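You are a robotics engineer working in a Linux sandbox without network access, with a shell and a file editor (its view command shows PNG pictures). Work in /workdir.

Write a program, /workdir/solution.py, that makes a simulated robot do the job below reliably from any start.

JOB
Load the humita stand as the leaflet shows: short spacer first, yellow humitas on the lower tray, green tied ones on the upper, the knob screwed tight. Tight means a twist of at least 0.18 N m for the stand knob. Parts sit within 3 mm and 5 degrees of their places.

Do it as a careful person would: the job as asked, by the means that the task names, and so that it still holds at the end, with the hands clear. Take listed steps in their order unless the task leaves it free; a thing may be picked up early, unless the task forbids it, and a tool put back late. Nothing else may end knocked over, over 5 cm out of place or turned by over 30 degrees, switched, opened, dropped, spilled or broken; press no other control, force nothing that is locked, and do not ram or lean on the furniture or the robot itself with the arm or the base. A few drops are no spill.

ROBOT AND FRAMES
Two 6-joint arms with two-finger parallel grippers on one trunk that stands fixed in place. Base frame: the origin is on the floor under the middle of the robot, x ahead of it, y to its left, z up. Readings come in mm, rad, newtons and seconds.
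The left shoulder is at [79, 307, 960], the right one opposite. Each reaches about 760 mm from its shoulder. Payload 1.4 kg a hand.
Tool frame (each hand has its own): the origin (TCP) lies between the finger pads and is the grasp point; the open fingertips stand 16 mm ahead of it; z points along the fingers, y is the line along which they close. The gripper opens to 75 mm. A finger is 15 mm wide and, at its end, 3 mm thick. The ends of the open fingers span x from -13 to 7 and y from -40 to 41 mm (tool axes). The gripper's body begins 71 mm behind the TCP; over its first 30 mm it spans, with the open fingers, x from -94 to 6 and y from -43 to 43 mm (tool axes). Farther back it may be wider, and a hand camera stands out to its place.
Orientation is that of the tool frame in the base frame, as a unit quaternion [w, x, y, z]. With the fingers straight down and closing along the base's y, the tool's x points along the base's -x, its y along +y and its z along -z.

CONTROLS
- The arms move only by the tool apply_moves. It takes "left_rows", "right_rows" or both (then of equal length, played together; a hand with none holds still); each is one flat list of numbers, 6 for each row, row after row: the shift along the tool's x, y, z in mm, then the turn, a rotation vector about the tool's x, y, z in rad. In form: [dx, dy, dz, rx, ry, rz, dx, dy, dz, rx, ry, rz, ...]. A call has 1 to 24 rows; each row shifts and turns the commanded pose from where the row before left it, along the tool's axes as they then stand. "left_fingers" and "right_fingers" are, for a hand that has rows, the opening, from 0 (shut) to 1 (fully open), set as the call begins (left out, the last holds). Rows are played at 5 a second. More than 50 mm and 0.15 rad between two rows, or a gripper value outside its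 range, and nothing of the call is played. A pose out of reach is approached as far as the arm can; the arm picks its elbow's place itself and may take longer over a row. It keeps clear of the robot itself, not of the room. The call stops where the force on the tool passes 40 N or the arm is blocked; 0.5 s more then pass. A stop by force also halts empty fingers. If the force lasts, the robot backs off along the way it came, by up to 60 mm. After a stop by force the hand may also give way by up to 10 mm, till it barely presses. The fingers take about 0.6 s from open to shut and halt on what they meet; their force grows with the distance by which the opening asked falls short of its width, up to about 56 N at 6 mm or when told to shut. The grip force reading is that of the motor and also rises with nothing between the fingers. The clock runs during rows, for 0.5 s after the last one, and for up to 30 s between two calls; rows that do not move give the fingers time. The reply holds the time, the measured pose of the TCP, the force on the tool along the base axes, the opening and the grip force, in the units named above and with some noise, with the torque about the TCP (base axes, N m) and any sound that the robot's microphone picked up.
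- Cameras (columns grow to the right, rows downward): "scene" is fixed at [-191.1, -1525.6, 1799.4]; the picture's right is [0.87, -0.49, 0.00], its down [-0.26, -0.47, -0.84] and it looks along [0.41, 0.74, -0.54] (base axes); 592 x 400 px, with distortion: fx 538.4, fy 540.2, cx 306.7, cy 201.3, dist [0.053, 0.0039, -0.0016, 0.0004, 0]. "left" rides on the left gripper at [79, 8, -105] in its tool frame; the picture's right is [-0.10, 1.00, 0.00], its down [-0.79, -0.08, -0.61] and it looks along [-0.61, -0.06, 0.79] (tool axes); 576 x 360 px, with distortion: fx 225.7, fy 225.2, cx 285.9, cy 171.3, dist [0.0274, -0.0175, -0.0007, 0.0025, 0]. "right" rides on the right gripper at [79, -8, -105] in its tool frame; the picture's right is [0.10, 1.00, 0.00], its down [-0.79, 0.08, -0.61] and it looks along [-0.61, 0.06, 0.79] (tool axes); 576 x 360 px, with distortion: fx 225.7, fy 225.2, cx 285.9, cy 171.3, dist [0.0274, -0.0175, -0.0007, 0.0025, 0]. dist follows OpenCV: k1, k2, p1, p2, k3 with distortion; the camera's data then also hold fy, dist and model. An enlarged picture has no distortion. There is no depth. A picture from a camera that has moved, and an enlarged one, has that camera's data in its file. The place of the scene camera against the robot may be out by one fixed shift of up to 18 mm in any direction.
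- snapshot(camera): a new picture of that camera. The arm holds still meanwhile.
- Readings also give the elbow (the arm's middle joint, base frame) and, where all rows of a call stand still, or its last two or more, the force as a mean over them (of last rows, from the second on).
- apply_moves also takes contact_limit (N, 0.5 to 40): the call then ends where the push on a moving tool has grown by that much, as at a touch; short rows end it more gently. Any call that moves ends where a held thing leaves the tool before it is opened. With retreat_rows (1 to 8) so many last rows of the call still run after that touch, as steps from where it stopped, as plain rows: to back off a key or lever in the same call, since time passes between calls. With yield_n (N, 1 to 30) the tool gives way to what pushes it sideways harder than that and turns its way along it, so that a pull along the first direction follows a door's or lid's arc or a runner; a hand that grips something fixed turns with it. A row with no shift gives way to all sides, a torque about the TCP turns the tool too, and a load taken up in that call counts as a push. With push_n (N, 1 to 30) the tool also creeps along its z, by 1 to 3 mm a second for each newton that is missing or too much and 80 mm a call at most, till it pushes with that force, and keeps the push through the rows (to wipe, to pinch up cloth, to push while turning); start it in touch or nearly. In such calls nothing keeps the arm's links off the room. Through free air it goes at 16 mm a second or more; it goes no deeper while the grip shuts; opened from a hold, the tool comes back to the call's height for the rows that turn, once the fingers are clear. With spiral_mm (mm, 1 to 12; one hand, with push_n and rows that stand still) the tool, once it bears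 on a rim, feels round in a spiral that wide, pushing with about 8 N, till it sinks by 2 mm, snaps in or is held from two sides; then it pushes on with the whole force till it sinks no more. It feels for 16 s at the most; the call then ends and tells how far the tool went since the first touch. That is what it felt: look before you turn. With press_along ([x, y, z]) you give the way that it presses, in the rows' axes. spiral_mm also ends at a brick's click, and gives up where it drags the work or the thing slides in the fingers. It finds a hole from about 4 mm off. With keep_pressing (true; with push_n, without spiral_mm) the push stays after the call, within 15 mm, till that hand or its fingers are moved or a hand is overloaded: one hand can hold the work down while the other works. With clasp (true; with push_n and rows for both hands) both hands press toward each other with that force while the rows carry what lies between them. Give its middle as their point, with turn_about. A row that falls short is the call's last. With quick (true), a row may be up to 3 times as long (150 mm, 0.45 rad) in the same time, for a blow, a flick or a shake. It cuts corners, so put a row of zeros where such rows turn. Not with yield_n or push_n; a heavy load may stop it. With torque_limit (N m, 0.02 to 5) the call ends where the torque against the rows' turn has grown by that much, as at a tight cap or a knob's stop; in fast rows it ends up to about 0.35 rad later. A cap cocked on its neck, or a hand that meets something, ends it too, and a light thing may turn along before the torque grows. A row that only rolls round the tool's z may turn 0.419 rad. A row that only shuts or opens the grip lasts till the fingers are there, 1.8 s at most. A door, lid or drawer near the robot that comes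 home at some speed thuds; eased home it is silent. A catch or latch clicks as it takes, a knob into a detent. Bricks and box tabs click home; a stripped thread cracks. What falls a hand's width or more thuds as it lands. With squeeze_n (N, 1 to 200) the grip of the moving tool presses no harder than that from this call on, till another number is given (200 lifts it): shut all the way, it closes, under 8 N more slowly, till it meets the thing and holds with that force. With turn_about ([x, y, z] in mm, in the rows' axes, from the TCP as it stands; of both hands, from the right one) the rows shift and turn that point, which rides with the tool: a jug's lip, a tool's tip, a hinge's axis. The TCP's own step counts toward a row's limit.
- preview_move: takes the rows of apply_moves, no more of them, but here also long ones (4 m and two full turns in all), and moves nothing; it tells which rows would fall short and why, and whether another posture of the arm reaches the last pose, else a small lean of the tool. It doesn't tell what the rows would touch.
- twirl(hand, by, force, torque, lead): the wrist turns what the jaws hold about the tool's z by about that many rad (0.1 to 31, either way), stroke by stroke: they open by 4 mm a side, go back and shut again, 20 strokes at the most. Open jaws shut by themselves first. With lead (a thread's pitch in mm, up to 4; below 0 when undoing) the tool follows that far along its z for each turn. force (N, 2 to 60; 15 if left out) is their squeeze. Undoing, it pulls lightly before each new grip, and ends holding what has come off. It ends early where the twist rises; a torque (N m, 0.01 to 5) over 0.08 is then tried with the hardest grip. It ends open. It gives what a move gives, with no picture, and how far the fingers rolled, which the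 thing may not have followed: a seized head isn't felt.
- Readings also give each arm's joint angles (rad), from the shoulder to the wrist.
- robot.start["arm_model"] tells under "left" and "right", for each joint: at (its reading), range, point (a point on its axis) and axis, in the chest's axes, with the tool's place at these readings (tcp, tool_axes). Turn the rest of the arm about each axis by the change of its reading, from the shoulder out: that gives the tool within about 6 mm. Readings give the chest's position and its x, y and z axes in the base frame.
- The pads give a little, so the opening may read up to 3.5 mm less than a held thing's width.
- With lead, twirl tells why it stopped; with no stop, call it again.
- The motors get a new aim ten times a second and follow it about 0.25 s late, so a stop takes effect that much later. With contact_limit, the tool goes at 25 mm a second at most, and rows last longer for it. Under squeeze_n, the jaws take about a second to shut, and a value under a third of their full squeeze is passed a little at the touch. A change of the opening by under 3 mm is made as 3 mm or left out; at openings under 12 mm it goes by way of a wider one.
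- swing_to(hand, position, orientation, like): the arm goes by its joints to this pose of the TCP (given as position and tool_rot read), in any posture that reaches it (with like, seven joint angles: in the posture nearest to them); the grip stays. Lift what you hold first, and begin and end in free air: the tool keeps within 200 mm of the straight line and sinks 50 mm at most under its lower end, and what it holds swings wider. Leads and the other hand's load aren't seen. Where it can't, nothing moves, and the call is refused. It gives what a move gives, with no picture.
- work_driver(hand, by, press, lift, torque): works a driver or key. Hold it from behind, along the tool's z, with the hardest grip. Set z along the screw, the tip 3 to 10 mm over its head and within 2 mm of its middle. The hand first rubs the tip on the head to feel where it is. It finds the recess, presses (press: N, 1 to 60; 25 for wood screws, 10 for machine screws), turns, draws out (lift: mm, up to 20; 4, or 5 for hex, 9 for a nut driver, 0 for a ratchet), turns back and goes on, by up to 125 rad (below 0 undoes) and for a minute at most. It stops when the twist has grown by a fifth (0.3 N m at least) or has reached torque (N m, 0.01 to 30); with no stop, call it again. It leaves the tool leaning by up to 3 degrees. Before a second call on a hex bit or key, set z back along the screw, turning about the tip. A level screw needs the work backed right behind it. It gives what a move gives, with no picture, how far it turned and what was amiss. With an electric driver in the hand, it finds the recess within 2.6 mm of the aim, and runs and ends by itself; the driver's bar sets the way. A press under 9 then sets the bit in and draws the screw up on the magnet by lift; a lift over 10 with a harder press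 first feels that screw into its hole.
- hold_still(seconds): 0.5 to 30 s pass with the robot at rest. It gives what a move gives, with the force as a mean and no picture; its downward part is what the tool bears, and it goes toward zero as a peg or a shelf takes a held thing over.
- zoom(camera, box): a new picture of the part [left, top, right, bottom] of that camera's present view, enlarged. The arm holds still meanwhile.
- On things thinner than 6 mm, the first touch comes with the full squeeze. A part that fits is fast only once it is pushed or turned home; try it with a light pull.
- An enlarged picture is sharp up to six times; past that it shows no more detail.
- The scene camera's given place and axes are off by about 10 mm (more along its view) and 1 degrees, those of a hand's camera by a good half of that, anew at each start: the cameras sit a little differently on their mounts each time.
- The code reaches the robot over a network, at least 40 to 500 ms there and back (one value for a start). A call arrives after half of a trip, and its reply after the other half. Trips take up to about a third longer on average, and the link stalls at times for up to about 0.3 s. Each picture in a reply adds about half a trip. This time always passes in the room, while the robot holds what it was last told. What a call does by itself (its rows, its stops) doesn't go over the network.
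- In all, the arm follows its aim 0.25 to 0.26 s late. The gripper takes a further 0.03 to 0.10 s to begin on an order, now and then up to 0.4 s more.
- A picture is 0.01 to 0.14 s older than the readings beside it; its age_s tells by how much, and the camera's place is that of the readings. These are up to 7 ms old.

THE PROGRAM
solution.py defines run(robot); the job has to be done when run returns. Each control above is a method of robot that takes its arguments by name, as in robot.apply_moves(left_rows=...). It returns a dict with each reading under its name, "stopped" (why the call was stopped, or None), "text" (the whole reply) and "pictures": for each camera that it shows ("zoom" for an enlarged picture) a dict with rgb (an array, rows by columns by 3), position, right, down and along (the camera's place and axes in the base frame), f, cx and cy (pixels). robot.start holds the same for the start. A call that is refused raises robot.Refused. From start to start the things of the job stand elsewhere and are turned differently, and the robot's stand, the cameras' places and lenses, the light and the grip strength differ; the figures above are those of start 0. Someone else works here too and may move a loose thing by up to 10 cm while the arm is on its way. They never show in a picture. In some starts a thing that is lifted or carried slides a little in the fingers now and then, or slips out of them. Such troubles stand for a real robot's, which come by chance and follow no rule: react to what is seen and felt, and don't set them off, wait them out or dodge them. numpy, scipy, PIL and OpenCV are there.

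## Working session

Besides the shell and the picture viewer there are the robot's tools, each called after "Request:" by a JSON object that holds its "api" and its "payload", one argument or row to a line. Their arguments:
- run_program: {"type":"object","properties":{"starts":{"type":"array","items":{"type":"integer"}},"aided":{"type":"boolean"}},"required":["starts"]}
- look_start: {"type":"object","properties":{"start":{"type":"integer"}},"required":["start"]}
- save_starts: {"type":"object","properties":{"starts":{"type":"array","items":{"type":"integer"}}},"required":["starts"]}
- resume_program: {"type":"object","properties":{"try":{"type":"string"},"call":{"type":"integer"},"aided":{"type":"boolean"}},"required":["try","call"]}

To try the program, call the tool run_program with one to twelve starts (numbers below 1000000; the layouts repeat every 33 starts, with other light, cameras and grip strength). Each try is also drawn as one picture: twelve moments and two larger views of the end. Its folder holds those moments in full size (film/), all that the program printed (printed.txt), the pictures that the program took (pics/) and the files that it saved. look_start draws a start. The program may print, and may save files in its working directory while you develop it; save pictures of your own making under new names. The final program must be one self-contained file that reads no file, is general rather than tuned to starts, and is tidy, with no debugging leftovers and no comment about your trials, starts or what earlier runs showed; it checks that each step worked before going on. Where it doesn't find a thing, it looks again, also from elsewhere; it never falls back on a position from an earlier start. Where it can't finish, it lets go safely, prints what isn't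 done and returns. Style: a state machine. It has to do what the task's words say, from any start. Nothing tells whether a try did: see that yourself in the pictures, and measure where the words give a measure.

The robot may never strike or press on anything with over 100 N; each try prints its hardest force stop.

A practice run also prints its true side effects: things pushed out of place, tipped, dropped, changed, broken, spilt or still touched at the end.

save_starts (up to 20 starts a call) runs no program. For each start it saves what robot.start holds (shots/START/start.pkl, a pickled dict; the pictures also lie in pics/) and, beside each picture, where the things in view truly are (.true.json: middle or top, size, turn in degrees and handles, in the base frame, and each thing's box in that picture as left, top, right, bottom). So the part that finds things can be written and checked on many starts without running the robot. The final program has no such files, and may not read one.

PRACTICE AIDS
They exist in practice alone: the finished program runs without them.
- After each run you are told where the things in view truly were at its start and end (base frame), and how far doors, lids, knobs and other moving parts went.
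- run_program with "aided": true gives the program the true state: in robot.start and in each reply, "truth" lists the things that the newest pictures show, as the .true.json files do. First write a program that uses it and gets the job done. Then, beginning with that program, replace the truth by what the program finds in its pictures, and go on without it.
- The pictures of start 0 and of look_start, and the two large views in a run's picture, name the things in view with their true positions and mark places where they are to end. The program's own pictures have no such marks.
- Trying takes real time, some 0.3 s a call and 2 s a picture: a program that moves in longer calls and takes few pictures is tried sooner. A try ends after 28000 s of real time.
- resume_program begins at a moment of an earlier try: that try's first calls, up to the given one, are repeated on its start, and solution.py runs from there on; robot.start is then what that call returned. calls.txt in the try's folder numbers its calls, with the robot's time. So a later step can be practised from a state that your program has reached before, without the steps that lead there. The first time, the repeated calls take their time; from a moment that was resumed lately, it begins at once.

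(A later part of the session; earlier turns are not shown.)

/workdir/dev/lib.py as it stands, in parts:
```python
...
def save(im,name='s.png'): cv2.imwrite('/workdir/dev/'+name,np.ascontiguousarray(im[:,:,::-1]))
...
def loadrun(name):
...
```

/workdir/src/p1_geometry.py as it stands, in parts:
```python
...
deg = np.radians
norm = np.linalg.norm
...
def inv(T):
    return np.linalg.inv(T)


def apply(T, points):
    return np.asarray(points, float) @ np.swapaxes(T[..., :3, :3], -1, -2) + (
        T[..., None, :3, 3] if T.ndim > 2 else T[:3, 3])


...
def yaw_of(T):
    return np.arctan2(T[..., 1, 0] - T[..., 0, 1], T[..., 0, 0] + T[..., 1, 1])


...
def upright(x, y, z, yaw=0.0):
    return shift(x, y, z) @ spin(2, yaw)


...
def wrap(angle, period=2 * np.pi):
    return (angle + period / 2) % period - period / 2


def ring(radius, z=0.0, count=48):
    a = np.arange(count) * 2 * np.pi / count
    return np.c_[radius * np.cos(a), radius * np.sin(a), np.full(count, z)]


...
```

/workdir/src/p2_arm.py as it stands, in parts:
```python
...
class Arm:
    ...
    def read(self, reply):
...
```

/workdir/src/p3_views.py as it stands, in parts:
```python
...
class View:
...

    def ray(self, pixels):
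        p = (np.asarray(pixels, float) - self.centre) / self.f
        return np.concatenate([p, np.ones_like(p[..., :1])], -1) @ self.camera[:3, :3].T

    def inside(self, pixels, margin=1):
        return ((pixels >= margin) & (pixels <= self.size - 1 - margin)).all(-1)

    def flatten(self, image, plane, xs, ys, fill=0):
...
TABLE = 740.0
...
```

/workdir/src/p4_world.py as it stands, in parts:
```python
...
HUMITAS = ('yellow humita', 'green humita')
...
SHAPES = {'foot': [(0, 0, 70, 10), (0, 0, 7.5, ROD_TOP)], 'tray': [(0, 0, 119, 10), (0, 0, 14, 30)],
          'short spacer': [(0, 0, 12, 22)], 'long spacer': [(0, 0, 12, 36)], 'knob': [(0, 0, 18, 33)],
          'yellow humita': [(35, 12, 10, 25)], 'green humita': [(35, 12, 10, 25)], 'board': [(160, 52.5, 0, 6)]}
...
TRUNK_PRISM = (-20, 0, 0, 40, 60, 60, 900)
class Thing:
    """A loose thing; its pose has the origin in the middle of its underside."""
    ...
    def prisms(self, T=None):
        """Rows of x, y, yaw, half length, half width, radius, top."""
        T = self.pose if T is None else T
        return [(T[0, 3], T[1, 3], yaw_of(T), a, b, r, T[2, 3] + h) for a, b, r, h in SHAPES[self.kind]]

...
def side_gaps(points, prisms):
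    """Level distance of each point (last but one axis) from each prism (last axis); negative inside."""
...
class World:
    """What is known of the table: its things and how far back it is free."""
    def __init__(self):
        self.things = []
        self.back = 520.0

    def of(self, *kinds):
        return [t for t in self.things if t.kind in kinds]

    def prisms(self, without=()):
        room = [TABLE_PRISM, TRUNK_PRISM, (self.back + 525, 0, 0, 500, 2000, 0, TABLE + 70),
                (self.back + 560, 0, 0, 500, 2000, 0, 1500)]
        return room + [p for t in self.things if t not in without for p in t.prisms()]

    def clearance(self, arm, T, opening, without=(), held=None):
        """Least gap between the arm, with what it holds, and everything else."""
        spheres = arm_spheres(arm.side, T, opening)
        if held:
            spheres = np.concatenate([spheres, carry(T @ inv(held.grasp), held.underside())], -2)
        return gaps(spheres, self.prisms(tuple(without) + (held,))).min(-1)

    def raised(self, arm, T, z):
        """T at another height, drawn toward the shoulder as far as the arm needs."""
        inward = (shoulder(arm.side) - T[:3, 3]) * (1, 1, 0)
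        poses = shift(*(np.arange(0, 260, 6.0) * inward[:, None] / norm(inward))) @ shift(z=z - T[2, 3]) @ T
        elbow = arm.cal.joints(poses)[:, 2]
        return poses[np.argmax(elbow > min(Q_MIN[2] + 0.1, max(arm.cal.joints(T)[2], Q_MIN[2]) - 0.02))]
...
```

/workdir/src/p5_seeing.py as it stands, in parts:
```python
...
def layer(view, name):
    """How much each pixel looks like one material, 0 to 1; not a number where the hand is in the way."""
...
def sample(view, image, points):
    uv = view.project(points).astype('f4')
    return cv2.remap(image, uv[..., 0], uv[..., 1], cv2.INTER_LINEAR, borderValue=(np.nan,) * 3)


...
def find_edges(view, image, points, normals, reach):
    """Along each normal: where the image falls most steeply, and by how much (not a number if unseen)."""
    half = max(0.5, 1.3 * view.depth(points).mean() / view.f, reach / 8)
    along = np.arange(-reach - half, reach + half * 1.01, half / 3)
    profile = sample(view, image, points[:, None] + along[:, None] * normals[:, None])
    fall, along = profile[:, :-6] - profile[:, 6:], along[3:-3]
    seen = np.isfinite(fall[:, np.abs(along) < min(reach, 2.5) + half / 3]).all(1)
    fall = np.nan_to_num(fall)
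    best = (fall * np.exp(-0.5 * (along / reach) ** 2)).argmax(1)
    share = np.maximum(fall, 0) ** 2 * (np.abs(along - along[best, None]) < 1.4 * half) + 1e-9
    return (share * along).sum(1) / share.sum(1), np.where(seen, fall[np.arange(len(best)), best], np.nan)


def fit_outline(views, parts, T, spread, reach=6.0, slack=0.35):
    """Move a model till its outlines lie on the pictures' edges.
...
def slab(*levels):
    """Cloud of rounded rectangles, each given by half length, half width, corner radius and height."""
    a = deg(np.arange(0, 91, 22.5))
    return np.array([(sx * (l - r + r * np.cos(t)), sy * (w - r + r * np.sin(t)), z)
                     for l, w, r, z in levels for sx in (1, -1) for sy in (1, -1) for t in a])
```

View /workdir/dev/s.png

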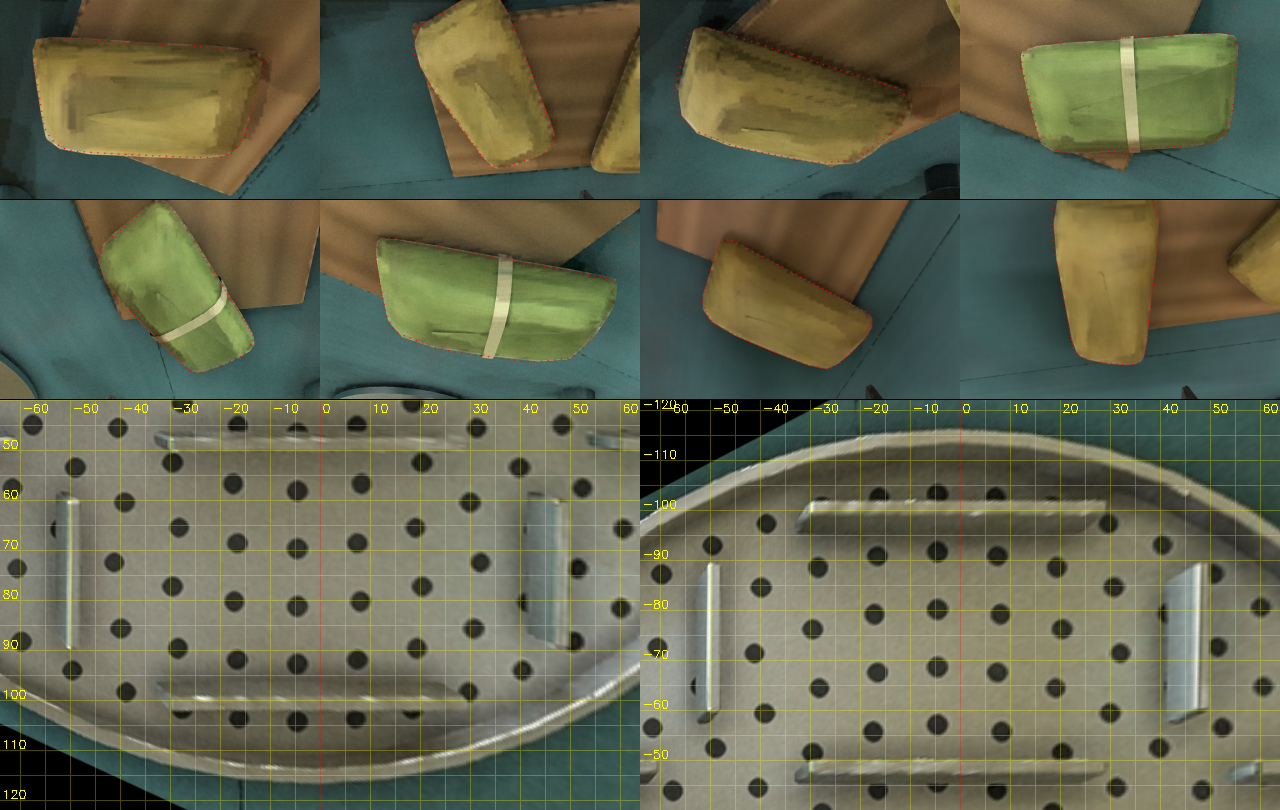

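```bash
cd /workdir; python3 - <<'E'
s=open('src/p5_seeing.py').read()
s=s.replace("""    fall, along = profile[:, :-6] - profile[:, 6:], along[3:-3]
    seen = np.isfinite(fall[:, np.abs(along) < min(reach, 2.5) + half / 3]).all(1)
""","""    fall, along = profile[:, :-6] - profile[:, 6:], along[3:-3]
    seen = np.isfinite(fall[:, np.abs(along) < min(reach, 2.5) + half / 3]).all(1)
    seen &= ~(profile > 0.7).all(1)
""")
s+='''# What each kind of thing shows to a camera.
HUMITA_SHAPE = slab((40, 13.5, 8, 0), (45, 20, 6.5, 3), (45, 22.3, 8, 9), (42, 21, 11.5, 17), (35.5, 17.8, 17, 22),
                    (16, 4, 4, 25))
OUTLINES = {'foot': [(ring(69.8, 9.5, 96), 'covered', 1)],
            'tray': [(ring(118, 8, 96), 'covered', 1)],
            'board': [(slab((160, 52.5, 1, 0), (160, 52.5, 1, 6)), 'wood', 1)],
            'knob': [(np.vstack([ring(17.6, 17), ring(17.6, 30), ring(15, 33)]), 'black', 1),
                     (np.vstack([ring(10.7, 0), ring(10.7, 17)]), 'black', 1)],
            'short spacer': [(ring(12.2, 22), 'steel', 1), (ring(7.6, 22), 'steel', -1)],
            'long spacer': [(ring(12.2, 36), 'steel', 1), (ring(7.6, 36), 'steel', -1)],
            'yellow humita': [(HUMITA_SHAPE, 'yellow humita', 1)],
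            'green humita': [(HUMITA_SHAPE, 'green humita', 1)]}
# Seen from above at a height: bands of distance from the footprint's edge, their layer and their weight.
LOOKS = {'foot': (9, [(-70, -4, 'covered', 1), (5, 18, 'covered', -1), (-70, -4, 'wood', -0.3)]),
         'tray': (5, [(-119, -6, 'steel', 1), (6, 24, 'steel', -0.5), (6, 24, 'covered', -0.5)]),
         'board': (6, [(-14, -2, 'wood', 1.4), (3, 14, 'wood', -1.4)]),
         'knob': (26, [(-18, -3, 'dark', 1), (8, 16, 'dark', -1)]),
         'short spacer': (22, [(-4, 0, 'steel', 1.3), (-12, -6, 'steel', -0.5), (3, 10, 'steel', -0.9)]),
         'long spacer': (36, [(-4, 0, 'steel', 1.3), (-12, -6, 'steel', -0.5), (3, 10, 'steel', -0.9)]),
         'yellow humita': (15, [(-22, -3, 'yellow humita', 1), (5, 12, 'yellow humita', -0.8)]),
         'green humita': (15, [(-22, -3, 'green humita', 1), (5, 12, 'green humita', -0.8)])}


class TopView:
    """Several pictures merged into maps of a part of the table."""

    def __init__(self, views, low, high, cell=2.0):
        self.views, self.cell, self.maps, self.fits = views, cell, {}, {}
        self.xs, self.ys = np.arange(low[0], high[0], cell), np.arange(low[1], high[1], cell)
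        self.points = np.stack(np.meshgrid(self.xs, self.ys), -1).astype('f4')

    def map(self, name, height):
        if (name, height) not in self.maps:
            points = np.dstack([self.points, np.full(self.points.shape[:2], TABLE + height, 'f4')])
            total, weights = 0, 1e-4
            for view in self.views:
                values = sample(view, layer(view, name), points)
                weight = np.isfinite(values) * view.sharpness(points) ** 2
                total, weights = total + np.nan_to_num(values) * weight, weights + weight
            self.maps[name, height] = (total / weights).astype('f4')
        return self.maps[name, height]

    def likeness(self, kind):
        """For each cell: how much it looks like the middle of such a thing, and at which yaw."""
        if kind not in self.fits:
            (a, b, r, _), (height, bands) = SHAPES[kind][0], LOOKS[kind]
            cells = int((np.hypot(a, b) + r + 24) / self.cell)
            offsets = np.stack(np.meshgrid(*[np.arange(-cells, cells + 1) * self.cell] * 2), -1)
            yaws = deg(np.arange(70, 111, 2) if kind == 'board' else np.arange(0, 180, 10) if a else [0])
            scores = []
            for yaw in yaws:
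                away = side_gaps(offsets, (0, 0, yaw, a, b, r, 0))[..., 0]
                kernels = {}
                for inner, outer, name, weight in bands:
                    band = (away >= inner) & (away <= outer)
                    kernels[name] = kernels.get(name, 0) + weight * band / band.sum()
                scores.append(sum(cv2.filter2D(self.map(name, height), -1, kernel, borderType=cv2.BORDER_CONSTANT)
                                  for name, kernel in kernels.items()))
            self.fits[kind] = np.max(scores, 0), yaws[np.argmax(scores, 0)]
        return self.fits[kind]

    def candidates(self, kind, allowed, count):
        """Likely places of such a thing, the best first: (x, y, yaw, likeness)."""
        score, yaw = self.likeness(kind)
        score, places = score * allowed, []
        while len(places) < count and score.max() > 0.2:
            at = np.unravel_index(score.argmax(), score.shape)
            places.append((*self.points[at], yaw[at], score[at]))
            score = score * (side_gaps(self.points, places[-1][:3] + SHAPES[kind][0])[..., 0] > 6)
        return places

    def table_outline(self):
        """Corners of the table top, as far as it is seen."""
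        bare = cv2.morphologyEx((self.map('bare', 0) > 0.8).astype('u1'), cv2.MORPH_OPEN, np.ones((7, 7)))
        _, labels, stats, _ = cv2.connectedComponentsWithStats(bare)
        largest = 1 + stats[1:, cv2.CC_STAT_AREA].argmax()
        return cv2.approxPolyDP(cv2.convexHull(self.points[labels == largest]), 5, True)[:, 0].astype(float)


def best_views(views, thing, count):
    """The pictures that show a thing most sharply."""
    points = apply(thing.pose, thing.rim(min(thing.height, 25)))[None]
    merits = [np.isfinite(sample(v, layer(v, 'bare'), points)).mean() ** 3 * v.sharpness(points).mean()
              for v in views]
    return [views[k] for k in np.argsort(merits)[::-1][:count] if merits[k] > 0.25 * max(merits)]


def measure(world, views, kind, x, y, yaw, reach=7.0):
    """Pose of a thing that rests on the table or a board near a place, and how well the pictures bear it out."""
    T = upright(x, y, TABLE, yaw)
    for reach in (reach, 3.0):
        z, tipped = world.support(kind, T)
        T = upright(*T[:2, 3], z, yaw_of(T))
        spread = [10, 10, 1.2 if tipped else 0.5, 0.15 if tipped else 0.01, 0.06 if tipped else 0.01,
                  0.3 if SHAPES[kind][0][0] else 1e-4]
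        T, borne_out, visible = fit_outline(views, OUTLINES[kind], T, spread, reach)
    return T, borne_out * min(1, visible / 0.3)


def find_things(world, top, kind, count):
    """Up to count things of one kind that the world doesn't hold yet, each with its merit."""
    solid = [p for t in world.things if t.kind != 'board' for p in t.prisms()[:1]] + [TRUNK_PRISM]
    allowed = (side_gaps(top.points, solid).min(-1) > 8) & (world.inside_table(top.points) > 0)
    found = []
    for x, y, yaw, likeness in top.candidates(kind, allowed, count + 3):
        views = best_views(top.views, Thing(kind, upright(x, y, TABLE, yaw)), 4)
        if views:
            T, borne_out = measure(world, views, kind, x, y, yaw)
            if borne_out > 0.45 and all(norm(T[:2, 3] - t.xy) > 20 for t, _ in found):
                found.append((Thing(kind, T), borne_out + likeness))
    return sorted(found, key=lambda f: -f[1])[:count]


'''
open('src/p5_seeing.py','w').write(s)
s=open('src/p3_views.py').read()
s=s.replace('''    def inside(self, pixels, margin=1):
        return ((pixels >= margin) & (pixels <= self.size - 1 - margin)).all(-1)
''','''    def sharpness(self, points):
        """Pixels a millimetre on level ground at these points."""
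        far = norm(points - self.eye, axis=-1)
        return self.f / far * np.sqrt(np.abs(self.eye[2] - points[..., 2]) / far)
''')
s=s.replace('''    def ray(self, pixels):
        p = (np.asarray(pixels, float) - self.centre) / self.f
        return np.concatenate([p, np.ones_like(p[..., :1])], -1) @ self.camera[:3, :3].T

''','')
open('src/p3_views.py','w').write(s)
s=open('src/p4_world.py').read()
s=s.replace('''        self.back = 520.0

''','''        self.back = 520.0
        self.corners = None

    def inside_table(self, points):
        """How far points lie inside the table top's edges."""
        along = np.roll(self.corners, -1, 0) - self.corners
        inward = along[:, ::-1] * (1, -1) / norm(along, axis=1, keepdims=True)
        inward *= np.sign(((self.corners.mean(0) - self.corners) * inward).sum(1, keepdims=True))
        return (points[..., :2] @ inward.T - (self.corners * inward).sum(1)).min(-1)

    def support(self, kind, T):
        """Height at which a thing rests here, and whether it lies aslant on a board's edge."""
        boards = [b.prisms()[0] for b in self.of('board')]
        if kind == 'board' or not boards:
            return TABLE, False
        rim = Thing(kind, T).rim(grow=-4)
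        share = (side_gaps(apply(T, np.vstack([rim, 0.6 * rim, 0.3 * rim])), boards).min(-1) < 0).mean()
        if kind not in HUMITAS:
            return TABLE + 6 * (share > 0.5), False
        return TABLE + min(6, 40 * share, 2.5 + 6 * share), 0 < share < 0.7

''')
open('src/p4_world.py','w').write(s)
E
cat > dev/a17.py <<'E'
exec(open('/workdir/dev/lib.py').read())
for n in sys.argv[1:]:
    D=loadrun(n); V=[v[1] for v in D['views'] if v[0]=='half'] or [v[1] for v in D['views'] if v[0]=='survey']
    t0=time.time(); top=TopView(V,(150,-760),(950,660)); W=World(); W.corners=top.table_outline(); print(n,W.corners.ravel())
    for kind,c in (('board',2),('tray',2),('foot',1),('yellow humita',4),('green humita',4),('knob',1),('long spacer',1),('short spacer',1)):
        F=find_things(W,top,kind,c+2); s=''
        for t,m in F:
            d=[(inv(D['fix']@T)@t.pose) for k,T in D['truth'] if k==kind]; d=min(d,key=lambda d:norm(d[:2,3]))
            s+=f' {m:.2f}:{d[:3,3].round(1)}'+(f'{np.degrees(wrap(yaw_of(d),np.pi)):.1f}' if SHAPES[kind][0][0] else '')
        print(' ',kind,s); W.things+=[t for t,m in F[:c]]
    print(time.time()-t0)
im=(np.dstack([top.map('steel',22),top.map('green humita',15)+top.map('yellow humita',15),top.map('bare',0)*.5]).clip(0,1)*255).astype('u1')
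cv2.polylines(im,[((W.corners-(150,-760))/2).astype('i4')],True,(255,255,255)); save(np.rot90(im[::-1],1)[:, ::-1].copy())
E
python3 dev/a17.py 010_start7 010_start53 015_start22 015_start45
```

```text
010_start7 [ 948.  658.  362.  654.  364. -662.  378. -678.  948. -670.]
  board  1.81:[ 0.1  0.8 -0.4]-0.3 1.70:[-0.7  1.9 -0.1]0.9
  tray  1.99:[ 2.3 -2.6 -0.1] 1.99:[-1.  -2.3 -0.1] 0.86:[279.7 257.5   0.1]
  foot  1.97:[-0.4  4.  -0.7] 1.63:[ -61.1 -176.4    0.1] 1.27:[-143.5 -158.1    0. ]
  yellow humita  1.95:[-1.1  2.8  0.2]-0.5 1.93:[-2.9 -1.6  0.4]-0.9 1.93:[3.7 0.8 0.4]1.0 1.93:[0.7 0.  0.1]-0.4 0.78:[33.6  1.8  0.1]1.5
  green humita  1.96:[-1.  0. -0.]-1.1 1.92:[-2.3 -1.3  0.1]-0.7 1.89:[-0.4 -0.1 -2.1]1.9 1.82:[0.8 0.8 0.2]-0.2 0.84:[-11.6 -17.8  -1.3]-65.9 0.77:[-35.8  -1.3  -1.3]-2.2
  knob  1.56:[-1.4  2.5  0.5]
  long spacer  1.68:[-2.8  2.1 -0.5] 0.90:[340.3  20.7   0. ] 0.88:[290.1  -7.6  -0. ]
  short spacer  2.03:[-0.2  0.9 -1.2] 1.03:[-324.2 -134.5    0.5]
3.5199167728424072
010_start53 [ 948.  658.  314.  658.  314. -594.  324. -626.  948. -616.]
  board  1.63:[ 3.5 -1.6 -0.3]-1.3 1.34:[ 2.8 -4.9 -0.1]-1.0
  tray  1.99:[-1.2 -2.2 -0.1] 1.99:[ 2.2  2.  -0.1] 1.25:[-199.   258.4    0.1]
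  foot  1.96:[ 0.7  5.  -0.3] 1.29:[  77.6 -247.6    0. ] 1.18:[-224.8 -133.9    0.1]
  yellow humita  1.94:[-1.7  0.  -0. ]-0.5 1.92:[-1.9 -2.   0.5]-0.1 1.91:[1.6 1.  0.5]0.3 1.86:[ 1.5  0.4 -0.1]0.2 1.19:[-20.4 -21.7   0.6]84.2 0.97:[  7.5 -22.7   0.7]64.6
  green humita  1.98:[-0.9  0.1 -1.5]0.6 1.97:[-1.   1.9  0.3]-0.1 1.94:[-0.7 -0.   0.7]-1.2 1.90:[-2.2 -1.9 -0. ]-1.0 0.99:[-53.    3.1   0.5]-1.6 0.80:[-52.7 -21.    0.6]41.7
  knob  1.68:[-1.6 -1.1  0.6]
  long spacer  1.88:[-1.3  2.9  0. ]
  short spacer  2.07:[ 2.7 -0.7 -0.4] 0.69:[-392.2  168.7   -0.1]
3.4932000637054443
015_start22 [ 948.  628.  212.  626.  220. -724.  948. -718.]
  board  1.76:[ 0.5 -1.  -0.1]-0.3 1.47:[-0.7 -0.8 -0.1]-0.4
  tray  1.98:[ 0.5 -1.7  0.1] 1.97:[-0.7 -0.8 -0.4] 1.16:[-130.1  323.3   -0. ] 0.78:[-264.  299.   -0.]
  foot  1.97:[ 0.5  0.1 -0.6] 1.20:[-109.  -223.2    0.1] 1.10:[-313.5   10.9   -0. ]
  yellow humita  1.98:[-1.  -0.   0.2]0.7 1.93:[-1.4 -0.2  0.3]-0.5 1.92:[ 0.7 -0.8 -0. ]0.3 1.84:[-0.1 -0.9  0.1]-0.0 0.88:[-34.1  25.4   0.6]-73.3
  green humita  1.97:[-0.6  0.2  0.6]-1.2 1.96:[-0.8  0.1  0.4]-1.1 1.94:[ 0.5 -0.6 -0.1]-0.2 1.93:[-1.  -0.2  0.1]-1.2
  knob  1.48:[-0.2  0.7  0.6]
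  long spacer  2.06:[-0.8  1.2 -1. ] 1.26:[-140.7   87.7    0.1] 0.85:[271.8 586.5   0. ]
  short spacer  2.06:[ 0.5  0.2 -0.7] 0.92:[-343.  -757.3   -0. ] 0.90:[-296.6 -749.2   -0. ]
4.418868541717529
015_start45 [ 948.  558.  248.  572.  216.  142.  202. -760.  946. -760.]
  board  1.73:[-2.1 -1.4 -0.3]0.8 1.56:[-0.9  0.2 -0.3]0.3
  tray  1.99:[-0.3 -2.7 -0.4] 1.98:[-0.6 -1.1 -0.2] 0.88:[-278.3  252.5    0. ]
  foot  1.95:[ 0.9 -1.8 -0.5] 1.08:[-107.7  316.4    0. ] 0.97:[-196.8 -142.7    5.9]
  yellow humita  2.00:[ 0.2 -0.1 -0.1]0.3 1.99:[ 1.3 -3.  -1.3]-0.3 1.99:[-1.2 -0.2  0.4]-0.1 1.98:[-1.6  0.2  0.1]0.4 0.94:[-36.8  -0.2  -1.8]1.5 0.77:[ 19.2 -22.8   0.5]87.9
  green humita  1.97:[-0.1  2.2  0.6]0.1 1.96:[ 1.2  0.2 -0.1]0.0 1.96:[ 0.  -0.4  0.1]-0.3 1.96:[-1.8 -0.7  0.1]0.3 1.08:[ 20.3 -24.2   0.7]-86.3 0.84:[31.9  2.8  2.9]0.0
  knob  1.62:[0.5 2.2 0. ]
  long spacer  2.14:[ 0.2 -0.4 -1.5] 0.98:[-375.6  226.5   -0.2]
  short spacer  1.85:[ 1.1  0.6 -1.6] 0.86:[-415.8  608.9   -0. ]
4.443842649459839
```

```bash
cd /workdir; ls -la . src dev runs | head -120; wc -l src/*
```

```text
.:
total 72
drwxr-xr-x  8 agent agent  4096 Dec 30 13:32 .
drwxr-xr-x 22 root  root   4096 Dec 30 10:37 ..
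drwxr-xr-x  2 agent agent  4096 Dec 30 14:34 dev
drwxr-xr-x  2 agent agent  4096 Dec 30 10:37 pics
drwxr-xr-x 21 agent agent  4096 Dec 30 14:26 runs
drwxr-xr-x 35 agent agent  4096 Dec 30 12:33 shots
-rw-r--r--  1 agent agent 40312 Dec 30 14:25 solution.py
drwxr-xr-x  2 agent agent  4096 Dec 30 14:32 src
drwxr-xr-x  3 agent agent  4096 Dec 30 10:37 start0

dev:
total 5220
drwxr-xr-x 2 agent agent    4096 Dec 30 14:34 .
drwxr-xr-x 8 agent agent    4096 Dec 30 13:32 ..
-rw-r--r-- 1 agent agent     553 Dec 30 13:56 a10.py
-rw-r--r-- 1 agent agent     291 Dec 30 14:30 a11.py
-rw-r--r-- 1 agent agent    1248 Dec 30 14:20 a12.py
-rw-r--r-- 1 agent agent    1842 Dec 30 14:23 a13.py
-rw-r--r-- 1 agent agent    1271 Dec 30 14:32 a14.py
-rw-r--r-- 1 agent agent    1527 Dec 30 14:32 a15.py
-rw-r--r-- 1 agent agent    1594 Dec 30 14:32 a16.py
-rw-r--r-- 1 agent agent    1089 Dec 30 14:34 a17.py
-rw-r--r-- 1 agent agent     320 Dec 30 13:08 a2.py
-rw-r--r-- 1 agent agent     626 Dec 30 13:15 a3.py
-rw-r--r-- 1 agent agent    1817 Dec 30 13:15 a4.py
-rw-r--r-- 1 agent agent     920 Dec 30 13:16 a5.py
-rw-r--r-- 1 agent agent    2446 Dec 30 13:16 a6.py
-rw-r--r-- 1 agent agent     806 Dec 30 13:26 a7.py
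-rw-r--r-- 1 agent agent    1034 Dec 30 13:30 a8.py
-rw-r--r-- 1 agent agent     390 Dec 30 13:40 a9.py
-rw-r--r-- 1 agent agent    3212 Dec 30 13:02 base.py
-rw-r--r-- 1 agent agent   90048 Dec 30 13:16 cal.pkl
-rw-r--r-- 1 agent agent    1038 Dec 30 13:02 e1.py
-rw-r--r-- 1 agent agent     903 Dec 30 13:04 e2.py
-rw-r--r-- 1 agent agent    1339 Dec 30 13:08 e3.py
-rw-r--r-- 1 agent agent    1969 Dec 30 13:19 e4.py
-rw-r--r-- 1 agent agent    1725 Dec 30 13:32 e5.py
-rw-r--r-- 1 agent agent    5366 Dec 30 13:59 e6.py
-rw-r--r-- 1 agent agent    3829 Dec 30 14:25 e6base.py
-rw-r--r-- 1 agent agent    1443 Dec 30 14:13 e7.py
-rw-r--r-- 1 agent agent    1153 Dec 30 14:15 e8.py
-rw-r--r-- 1 agent agent    1818 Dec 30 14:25 e9.py
-rw-r--r-- 1 agent agent    1700 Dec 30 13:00 geo.py
-rw-r--r-- 1 agent agent    2968 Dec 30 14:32 lib.py
-rw-r--r-- 1 agent agent 1699868 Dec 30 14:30 m0.png
-rw-r--r-- 1 agent agent 3247227 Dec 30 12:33 m1.png
-rw-r--r-- 1 agent agent     410 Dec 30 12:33 mont.py
-rw-r--r-- 1 agent agent  150372 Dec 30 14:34 s.png
-rw-r--r-- 1 agent agent     682 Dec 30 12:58 sheet.py
-rw-r--r-- 1 agent agent    1320 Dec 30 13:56 top.py
-rw-r--r-- 1 agent agent    2831 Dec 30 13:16 tp.py
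-rw-r--r-- 1 agent agent     869 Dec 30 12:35 tr.py

runs:
total 84
drwxr-xr-x 21 agent agent 4096 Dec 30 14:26 .
drwxr-xr-x  8 agent agent 4096 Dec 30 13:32 ..
drwxr-xr-x  3 agent agent 4096 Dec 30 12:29 002_start1
drwxr-xr-x  4 agent agent 4096 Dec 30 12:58 004_start3
drwxr-xr-x  4 agent agent 4096 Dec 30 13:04 005_start22
drwxr-xr-x  4 agent agent 4096 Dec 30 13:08 006_start22
drwxr-xr-x  4 agent agent 4096 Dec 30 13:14 007_start22
drwxr-xr-x  4 agent agent 4096 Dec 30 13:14 007_start32
drwxr-xr-x  4 agent agent 4096 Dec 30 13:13 007_start55
drwxr-xr-x  4 agent agent 4096 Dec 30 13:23 008_start22
drwxr-xr-x  4 agent agent 4096 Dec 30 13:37 009_start10
drwxr-xr-x  4 agent agent 4096 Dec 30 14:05 010_start53
drwxr-xr-x  4 agent agent 4096 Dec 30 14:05 010_start7
drwxr-xr-x  4 agent agent 4096 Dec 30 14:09 011_start7
drwxr-xr-x  4 agent agent 4096 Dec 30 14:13 012_start7
drwxr-xr-x  4 agent agent 4096 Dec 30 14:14 013_start7
drwxr-xr-x  4 agent agent 4096 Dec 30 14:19 014_start13
drwxr-xr-x  4 agent agent 4096 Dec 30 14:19 014_start24
drwxr-xr-x  4 agent agent 4096 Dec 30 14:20 014_start46
drwxr-xr-x  4 agent agent 4096 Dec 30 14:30 015_start22
drwxr-xr-x  4 agent agent 4096 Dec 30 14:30 015_start45

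src:
total 68
drwxr-xr-x 2 agent agent  4096 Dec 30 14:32 .
drwxr-xr-x 8 agent agent  4096 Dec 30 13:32 ..
-rw-r--r-- 1 agent agent  5035 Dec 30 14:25 p1_geometry.py
-rw-r--r-- 1 agent agent 11266 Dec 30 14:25 p2_arm.py
-rw-r--r-- 1 agent agent  9612 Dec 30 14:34 p3_views.py
-rw-r--r-- 1 agent agent  9716 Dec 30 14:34 p4_world.py
-rw-r--r-- 1 agent agent 13071 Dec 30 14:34 p5_seeing.py
  147 src/p1_geometry.py
  226 src/p2_arm.py
  201 src/p3_views.py
  183 src/p4_world.py
  233 src/p5_seeing.py
  990 total
```

```bash
cd /workdir; cat src/p1_geometry.py src/p2_arm.py
```

```text
"""Load the humita stand: short spacer, tray, yellow humitas, long spacer, tray, green humitas, knob.

Lengths are in mm, angles in rad, forces in N. Poses are 4 x 4 matrices in the base frame.
"""
import itertools

import cv2
import numpy as np
from scipy.optimize import least_squares
from scipy.spatial import cKDTree
from scipy.spatial.transform import Rotation

# ---------------------------------------------------------------- poses

deg = np.radians
norm = np.linalg.norm
UP = np.array([0.0, 0.0, 1.0])


def pose(position=(0, 0, 0), turn=(0, 0, 0)):
    """Pose from a position and a rotation vector."""
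    T = np.eye(4)
    T[:3, :3] = cv2.Rodrigues(np.array(turn, float))[0]
    T[:3, 3] = position
    return T


def shift(x=0.0, y=0.0, z=0.0):
    T = np.zeros(np.broadcast(x, y, z).shape + (4, 4)) + np.eye(4)
    T[..., 0, 3], T[..., 1, 3], T[..., 2, 3] = x, y, z
    return T


def spin(axis, angle):
    """Turn about the x (0), y (1) or z (2) axis; the angle may be an array."""
    T = np.zeros(np.shape(angle) + (4, 4)) + np.eye(4)
    i, j = (axis + 1) % 3, (axis + 2) % 3
    T[..., i, i] = T[..., j, j] = np.cos(angle)
    T[..., j, i] = np.sin(angle)
    T[..., i, j] = -np.sin(angle)
    return T


def inv(T):
    return np.linalg.inv(T)


def apply(T, points):
    return np.asarray(points, float) @ np.swapaxes(T[..., :3, :3], -1, -2) + (
        T[..., None, :3, 3] if T.ndim > 2 else T[:3, 3])


def turn_of(T):
    return Rotation.from_matrix(T[..., :3, :3]).as_rotvec()


def yaw_of(T):
    return np.arctan2(T[..., 1, 0] - T[..., 0, 1], T[..., 0, 0] + T[..., 1, 1])


def tilt_of(T):
    return np.arccos(np.clip(T[..., 2, 2], -1, 1))


def upright(x, y, z, yaw=0.0):
    return shift(x, y, z) @ spin(2, yaw)


def pointing(azimuth, tilt):
    """Tool orientation: fingers down, leaning by tilt toward the azimuth, closing level."""
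    return spin(2, azimuth) @ spin(1, np.pi - np.asarray(tilt))


def wrap(angle, period=2 * np.pi):
    return (angle + period / 2) % period - period / 2


def ring(radius, z=0.0, count=48):
    a = np.arange(count) * 2 * np.pi / count
    return np.c_[radius * np.cos(a), radius * np.sin(a), np.full(count, z)]


def grid(*axes):
    """All combinations of the axes' values, as one flat array for each axis."""
    return [g.ravel() for g in np.meshgrid(*axes, indexing='ij')]


# ---------------------------------------------------------------- kinematics
# Joints: azimuth, shoulder, elbow, wrist pitch, wrist yaw, roll; the same signs on both arms.

SIGN = {'left': 1, 'right': -1}
UPPER, FORE, WRIST, ELBOW_BEND = 264.0, 252.25, 74.0, 0.24
WRIST_IN_TOOL = np.array([-44.04, 0.0, -166.3])
Q_MIN = np.array([-2.0, -1.2, 0.55, -1.5, -1.45, -2.02])
Q_MAX = np.array([2.0, 1.95, 2.8, 1.49, 1.45, 2.0])
COMMAND_MIN, COMMAND_MAX = Q_MIN - (0, 0, 0.22, 0.03, 0.05, 0.03), Q_MAX + (0, 0.05, 0.1, 0.03, 0.05, 0.04)


def shoulder(side):
    return np.array([60.0, 300.0 * SIGN[side], 960.0])


def chain(side, q):
    """Frames of the six joints and of the tool."""
    q = np.moveaxis(np.asarray(q, float), -1, 0)
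    frames = [shift(*shoulder(side)) @ spin(2, q[0])]
    frames.append(frames[-1] @ shift(x=20) @ spin(1, q[1]))
    frames.append(frames[-1] @ shift(z=UPPER) @ spin(1, q[2] - ELBOW_BEND))
    frames.append(frames[-1] @ shift(z=FORE) @ spin(1, q[3] + ELBOW_BEND))
    frames.append(frames[-1] @ shift(z=WRIST) @ spin(0, q[4]))
    frames.append(frames[-1] @ spin(2, q[5]))
    return frames + [frames[-1] @ shift(*-WRIST_IN_TOOL)]


def forward(side, q):
    return chain(side, q)[-1]


def inverse(side, T):
    """Joints for a tool pose; a pose beyond reach gives an elbow angle below its range."""
    w = T[..., :3, 3] + T[..., :3, :3] @ WRIST_IN_TOOL - shoulder(side)
    azimuth = np.arctan2(w[..., 1], w[..., 0])
    M = spin(2, -azimuth) @ T
    pitch = np.arctan2(M[..., 0, 2], M[..., 2, 2]) % (2 * np.pi)
    r = np.hypot(w[..., 0], w[..., 1]) - 20 - WRIST * np.sin(pitch)
    z = w[..., 2] - WRIST * np.cos(pitch)
    c = (r * r + z * z - UPPER ** 2 - FORE ** 2) / (2 * UPPER * FORE)
    bend = np.where(c > 1, 1 - c - 1.0, np.arccos(np.clip(c, -1, 1)))
    lift = np.arctan2(r, z) - np.arctan2(FORE * np.sin(bend), UPPER + FORE * np.cos(bend))
    return np.stack([azimuth, lift, bend + ELBOW_BEND, pitch - lift - bend - ELBOW_BEND,
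                     -np.arcsin(np.clip(M[..., 1, 2], -1, 1)), np.arctan2(M[..., 1, 0], M[..., 1, 1])], -1)


def jacobian(side, q, point=(0, 0, 0)):
    """Shift (rows 0-2) of a point of the tool, and turn (rows 3-5), for each joint's motion."""
    frames = chain(side, q)
    tip = frames[-1][..., :3, :3] @ np.array(point, float) + frames[-1][..., :3, 3]
    axes = [F[..., :3, k] for F, k in zip(frames, (2, 1, 1, 1, 0, 2))]
    return np.stack([np.concatenate([np.cross(a, tip - F[..., :3, 3]), a], -1)
                     for F, a in zip(frames, axes)], -1)


def joint_room(q):
    """Least distance of the joints from the ends of their ranges."""
    return np.minimum(q - Q_MIN, Q_MAX - q).min(-1)


# ---------------------------------------------------------------- the arm's true pose

CAMERA_MOUNT = {'left': pose((79.3, 7.7, -104.2), (-0.496, -0.548, 1.602)),
                'right': pose((79.1, -7.7, -104.0), (-0.533, -0.484, 1.4155))}
STIFFNESS = np.array([80, 80, 80, 10, 10, 10.0])                 # N m / rad
FRICTION = np.array([5.5, 7, 7.5, 10.8, 11, 10.5]) * 1e-3        # lag of a moving joint without load
FRICTION_GROWTH = np.array([0, 1.7, 1.7, 8, 8, 0]) * 1e-3        # and for each N m that it bears
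DROOP = np.array([0, 3.4, 3.3, -1, 0, 0]) * 1e-3
BACKLASH = np.array([2.7, 1.5, 0.8, 1.4, 1.8, 0.9]) * 1e-3
MID_POSTURE = np.array([0, 0.7, 1.3, 0.9, 0, 0])


class Calibration:
    """How the true tool and camera poses follow from an arm's joint readings."""

    PARTS = dict(base_turn=[0.015] * 3, base_shift=[15.0] * 3, mount_turn=[0.012] * 3,
                 mount_shift=[4.0] * 3, offset=[1e-4] + [0.045] * 5, gain=[0.005] * 5 + [0.001],
                 sag=[1e-6, 0.001, 0.001, 0.01, 0.01, 0.003], backlash=[0.0005] * 6)
    SPREAD = np.concatenate(list(PARTS.values()))

    def __init__(self, side, x=None):
        self.side = side
        self.x = np.zeros(len(self.SPREAD)) if x is None else x
        ends = np.cumsum([len(v) for v in self.PARTS.values()])
        self.part = dict(zip(self.PARTS, np.split(self.x * self.SPREAD, ends[:-1])))
        centre = shoulder(side) + (400, 0, -150)
        self.base = pose(centre + self.part['base_shift'], self.part['base_turn']) @ shift(*-centre)
        self.mount = pose(self.part['mount_shift'], self.part['mount_turn']) @ CAMERA_MOUNT[side]

    def torque(self, q):
        """Rough torque of the arm's own weight at each joint."""
        hand = -0.009 * jacobian(self.side, q, (-34, 0, -96))[..., 2, :]
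        fore = 2.5 * np.sin(q[..., 1] + q[..., 2] - ELBOW_BEND)
        hand[..., 1] += fore + 6.2 * np.sin(q[..., 1])
        hand[..., 2] += fore
        return hand

    def error(self, q, torque, play):
        p = self.part
        return (p['offset'] + p['gain'] * (q - MID_POSTURE) + p['sag'] * torque
                - (BACKLASH + p['backlash']) * play)

    def tool(self, q, play=0.0, torque=None):
        torque = self.torque(q) if torque is None else torque
        return self.base @ forward(self.side, q + self.error(q, torque, play))

    def joints(self, T, play=0.0):
        """Joint readings at which the tool truly has pose T."""
        true = inverse(self.side, inv(self.base) @ T)
        q = true - self.part['offset']
        return true - self.error(q, self.torque(q), play)


# ---------------------------------------------------------------- moving an arm

class Trouble(Exception):
    """A step did not work out as it should."""


class Arm:
    """Joint-space control of one soft arm, with its friction and the sag under a load made good."""

    def __init__(self, robot, side):
        self.robot, self.side = robot, side
        self.cal = Calibration(side)
        self.q = None
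        self.play = np.zeros(6)             # where each joint sits in its backlash, -1 to 1
        self.weight = 0.0                   # of what the hand holds
        self.held = None
        self.opening = 75.0
        self.read(robot.start)
        self.command = self.q.copy()
        self.anchored = False               # whether the robot's own aim is known to equal the command

    def read(self, reply):
        side, s = self.side, SIGN[self.side]
        j = reply[side + '_joint angles']
        q = np.array([-s * j[0], j[1], j[3], j[4], -s * (j[5] - np.pi / 2), -s * j[6]])
        J = jacobian(side, q)[:3]
        miss = reply[side + '_position'] - forward(side, q)[:3, 3]
        q += J.T @ np.linalg.solve(J @ J.T + 200.0 ** 2 * np.eye(3), miss)
        if self.q is not None:
            self.play = np.clip(self.play + (q - self.q) / np.maximum(BACKLASH, 0.002), -1, 1)
        self.q = q
        self.force = np.array(reply[side + '_contact_force'])
        self.moment = np.array(reply[side + '_moment'])
        self.width = reply[side + '_gripper_width']
        self.clock = reply['clock']
        self.reply = reply

    @property
    def tool(self):
        return self.cal.tool(self.q, self.play)

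    def load(self, q):
        """Torque of the held weight at each joint."""
        return -self.weight * 1e-3 * jacobian(self.side, q)[..., 2, :]

    def sag(self, q):
        """What the command needs beyond the joints' angles to hold them there, friction apart."""
        return -self.load(q) / STIFFNESS - DROOP

    def friction(self, q):
        return FRICTION + FRICTION_GROWTH * np.abs(self.cal.torque(q) + self.load(q))

    @property
    def lag(self):
        """How far the command is ahead of the joints, beyond what the load explains."""
        return self.command - self.q - self.sag(self.q)

    def anchor(self):
        """Give the arm an absolute aim, so that the commanded pose is known from here on."""
        aim, s = np.clip(self.q + self.sag(self.q), COMMAND_MIN, COMMAND_MAX), SIGN[self.side]
        T = forward(self.side, aim)
        x, y, z, w = Rotation.from_matrix(T[:3, :3]).as_quat().tolist()
        like = np.array([-s * aim[0], aim[1], 0, aim[2], aim[3], np.pi / 2 - s * aim[4], -s * aim[5]])
        try:
            self.read(self.robot.swing_to(hand=self.side, position=T[:3, 3].tolist(),
                                          orientation=[w, x, y, z], like=like.tolist()))
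        except self.robot.Refused:
            return
        self.command, self.anchored = aim, not self.reply['stopped']

    def send(self, commands, wait=0, opening=None, **options):
        """Play joint commands as rows. Returns why the arm did not get through them, or None."""
        steps = []
        for q in np.clip(np.reshape(commands, (-1, 6)), COMMAND_MIN, COMMAND_MAX):
            before = steps[-1] if steps else self.command
            move = inv(forward(self.side, before)) @ forward(self.side, q)
            count = int(max(norm(move[:3, 3]) / 44, norm(turn_of(move)) / 0.135)) + 1
            steps += [before + (q - before) * k / count for k in range(1, count + 1)]
        steps += [steps[-1] if steps else self.command] * wait
        if opening is not None:
            self.opening = opening
            options[self.side + '_fingers'] = float(np.clip(opening / 75, 0, 1))
        for part in np.array_split(steps, (len(steps) + 23) // 24):
            poses = forward(self.side, np.vstack([self.command, part]))
            moves = inv(poses[:-1]) @ poses[1:]
            rows = np.round(np.c_[moves[:, :3, 3], turn_of(moves)], 7)
            self.read(self.robot.apply_moves(**{self.side + '_rows': rows.ravel().tolist()}, **options))
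            self.command = part[-1]
            why = self.reply['stopped'] or next((key for key in self.reply if 'out of reach' in key), None)
            if why:
                self.command, self.anchored = self.q.copy(), False
                return why
        return None

    def commands(self, rows):
        """Commands that draw the joints, against their friction, through these angles."""
        lead, last, commands = self.lag, self.q.copy(), []
        for q, sag, friction in zip(rows, self.sag(rows), self.friction(rows)):
            moved = np.abs(q - last) > 0.0015
            lead = np.where(moved, 0.95 * friction * np.sign(q - last), lead)
            last = np.where(moved, q, last)
            commands.append(last + lead + sag)
        return commands

    def follow(self, waypoints, speed=200.0, wait=0, **options):
        """Move through joint waypoints, starting and ending gently."""
        if not self.anchored:
            self.anchor()
        path = np.vstack([self.q, waypoints])
        fine = np.vstack([np.linspace(a, b, 6, endpoint=False) for a, b in zip(path, path[1:])] + [path[-1]])
        length = np.r_[0, np.cumsum(np.maximum(norm(np.diff(forward(self.side, fine)[:, :3, 3], axis=0), axis=1),
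                                               norm(np.diff(fine, axis=0), axis=1) * 200) + 1e-6)]
        count = int(length[-1] / (speed / 5)) + 1
        weights = np.ones(count + 2 * (count > 1))
        weights[0], weights[-1] = 0.6, 0.25
        weights[-2:-1] = 0.6
        marks = np.cumsum(weights) / weights.sum() * length[-1]
        rows = np.stack([np.interp(marks, length, fine[:, j]) for j in range(6)], -1)
        return self.send(self.commands(rows), wait, **options)

    def through(self, poses):
        """Joint waypoints for a series of tool poses that begins near the present one."""
        q = self.cal.joints(poses, self.play)
        return self.cal.joints(poses, np.clip(self.play + (q - self.q) / np.maximum(2 * BACKLASH, 0.004), -1, 1))

    def glide(self, T, speed=60.0, wait=0, **options):
        """Move the tool in a straight line."""
        start = self.tool
        turn, way = turn_of(inv(start) @ T), T[:3, 3] - start[:3, 3]
        count = int(max(norm(way) / 12, norm(turn) / 0.1)) + 1
        path = self.through(np.array([shift(*way * k / count) @ start @ pose(turn=turn * k / count)
                                      for k in range(1, count + 1)]))
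        if joint_room(path).min() < -0.17:
            raise Trouble('a pose is out of reach')
        return self.follow(path, speed, wait, **options)

    def settle(self, T, level=0.8, height=1.5, turn=deg(1.0), point=(0, 0, 0), tries=6):
        """Correct the tool's pose till a point of it is within the tolerances. True on success."""
        scale = 1 / np.array([level, level, height, turn, turn, turn])
        boost = np.zeros(6)
        for attempt in range(tries + 1):
            now = self.tool
            miss = np.r_[apply(T, point) - apply(now, point), turn_of(T @ inv(now))] * scale
            if max(norm(miss[:2]), abs(miss[2]), norm(miss[3:])) < 1:
                return True
            if attempt < tries:
                lag, friction, before = self.lag, self.friction(self.q), self.q.copy()
                step = self.best_step(jacobian(self.side, self.q, point) * scale[:, None], miss, lag)
                way = np.sign(step)
                slack = np.where(way * lag > 0.5 * friction, 0.5, 1) * np.maximum(0, 0.85 * friction - way * lag)
                step += way * BACKLASH * (1 - way * self.play)
                self.send([self.command + step + way * (slack + boost)], wait=1)
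                stuck = (way != 0) & (way * (self.q - before) < 0.3 * np.abs(step))
                boost = np.where(stuck, boost + 0.08 * friction, 0)
        return False

    @staticmethod
    def best_step(J, miss, lag):
        """Joint step that promises the least miss, given that each joint that moves is a little off."""
        best, best_cost = np.zeros(6), np.inf
        for use in np.array(list(itertools.product((False, True), repeat=6))[1:]):
            step = np.zeros(6)
            step[use] = np.linalg.lstsq(J[:, use], miss, rcond=None)[0]
            doubt = np.where(step * lag > 0, 0.0014, 0.0024) * use
            cost = norm(J @ step - miss) ** 2 + norm(J * doubt) ** 2
            if cost < best_cost:
                best, best_cost = step, cost
        return best

    def rest(self, rows=2, **options):
        return self.send([], rows, **options)
```

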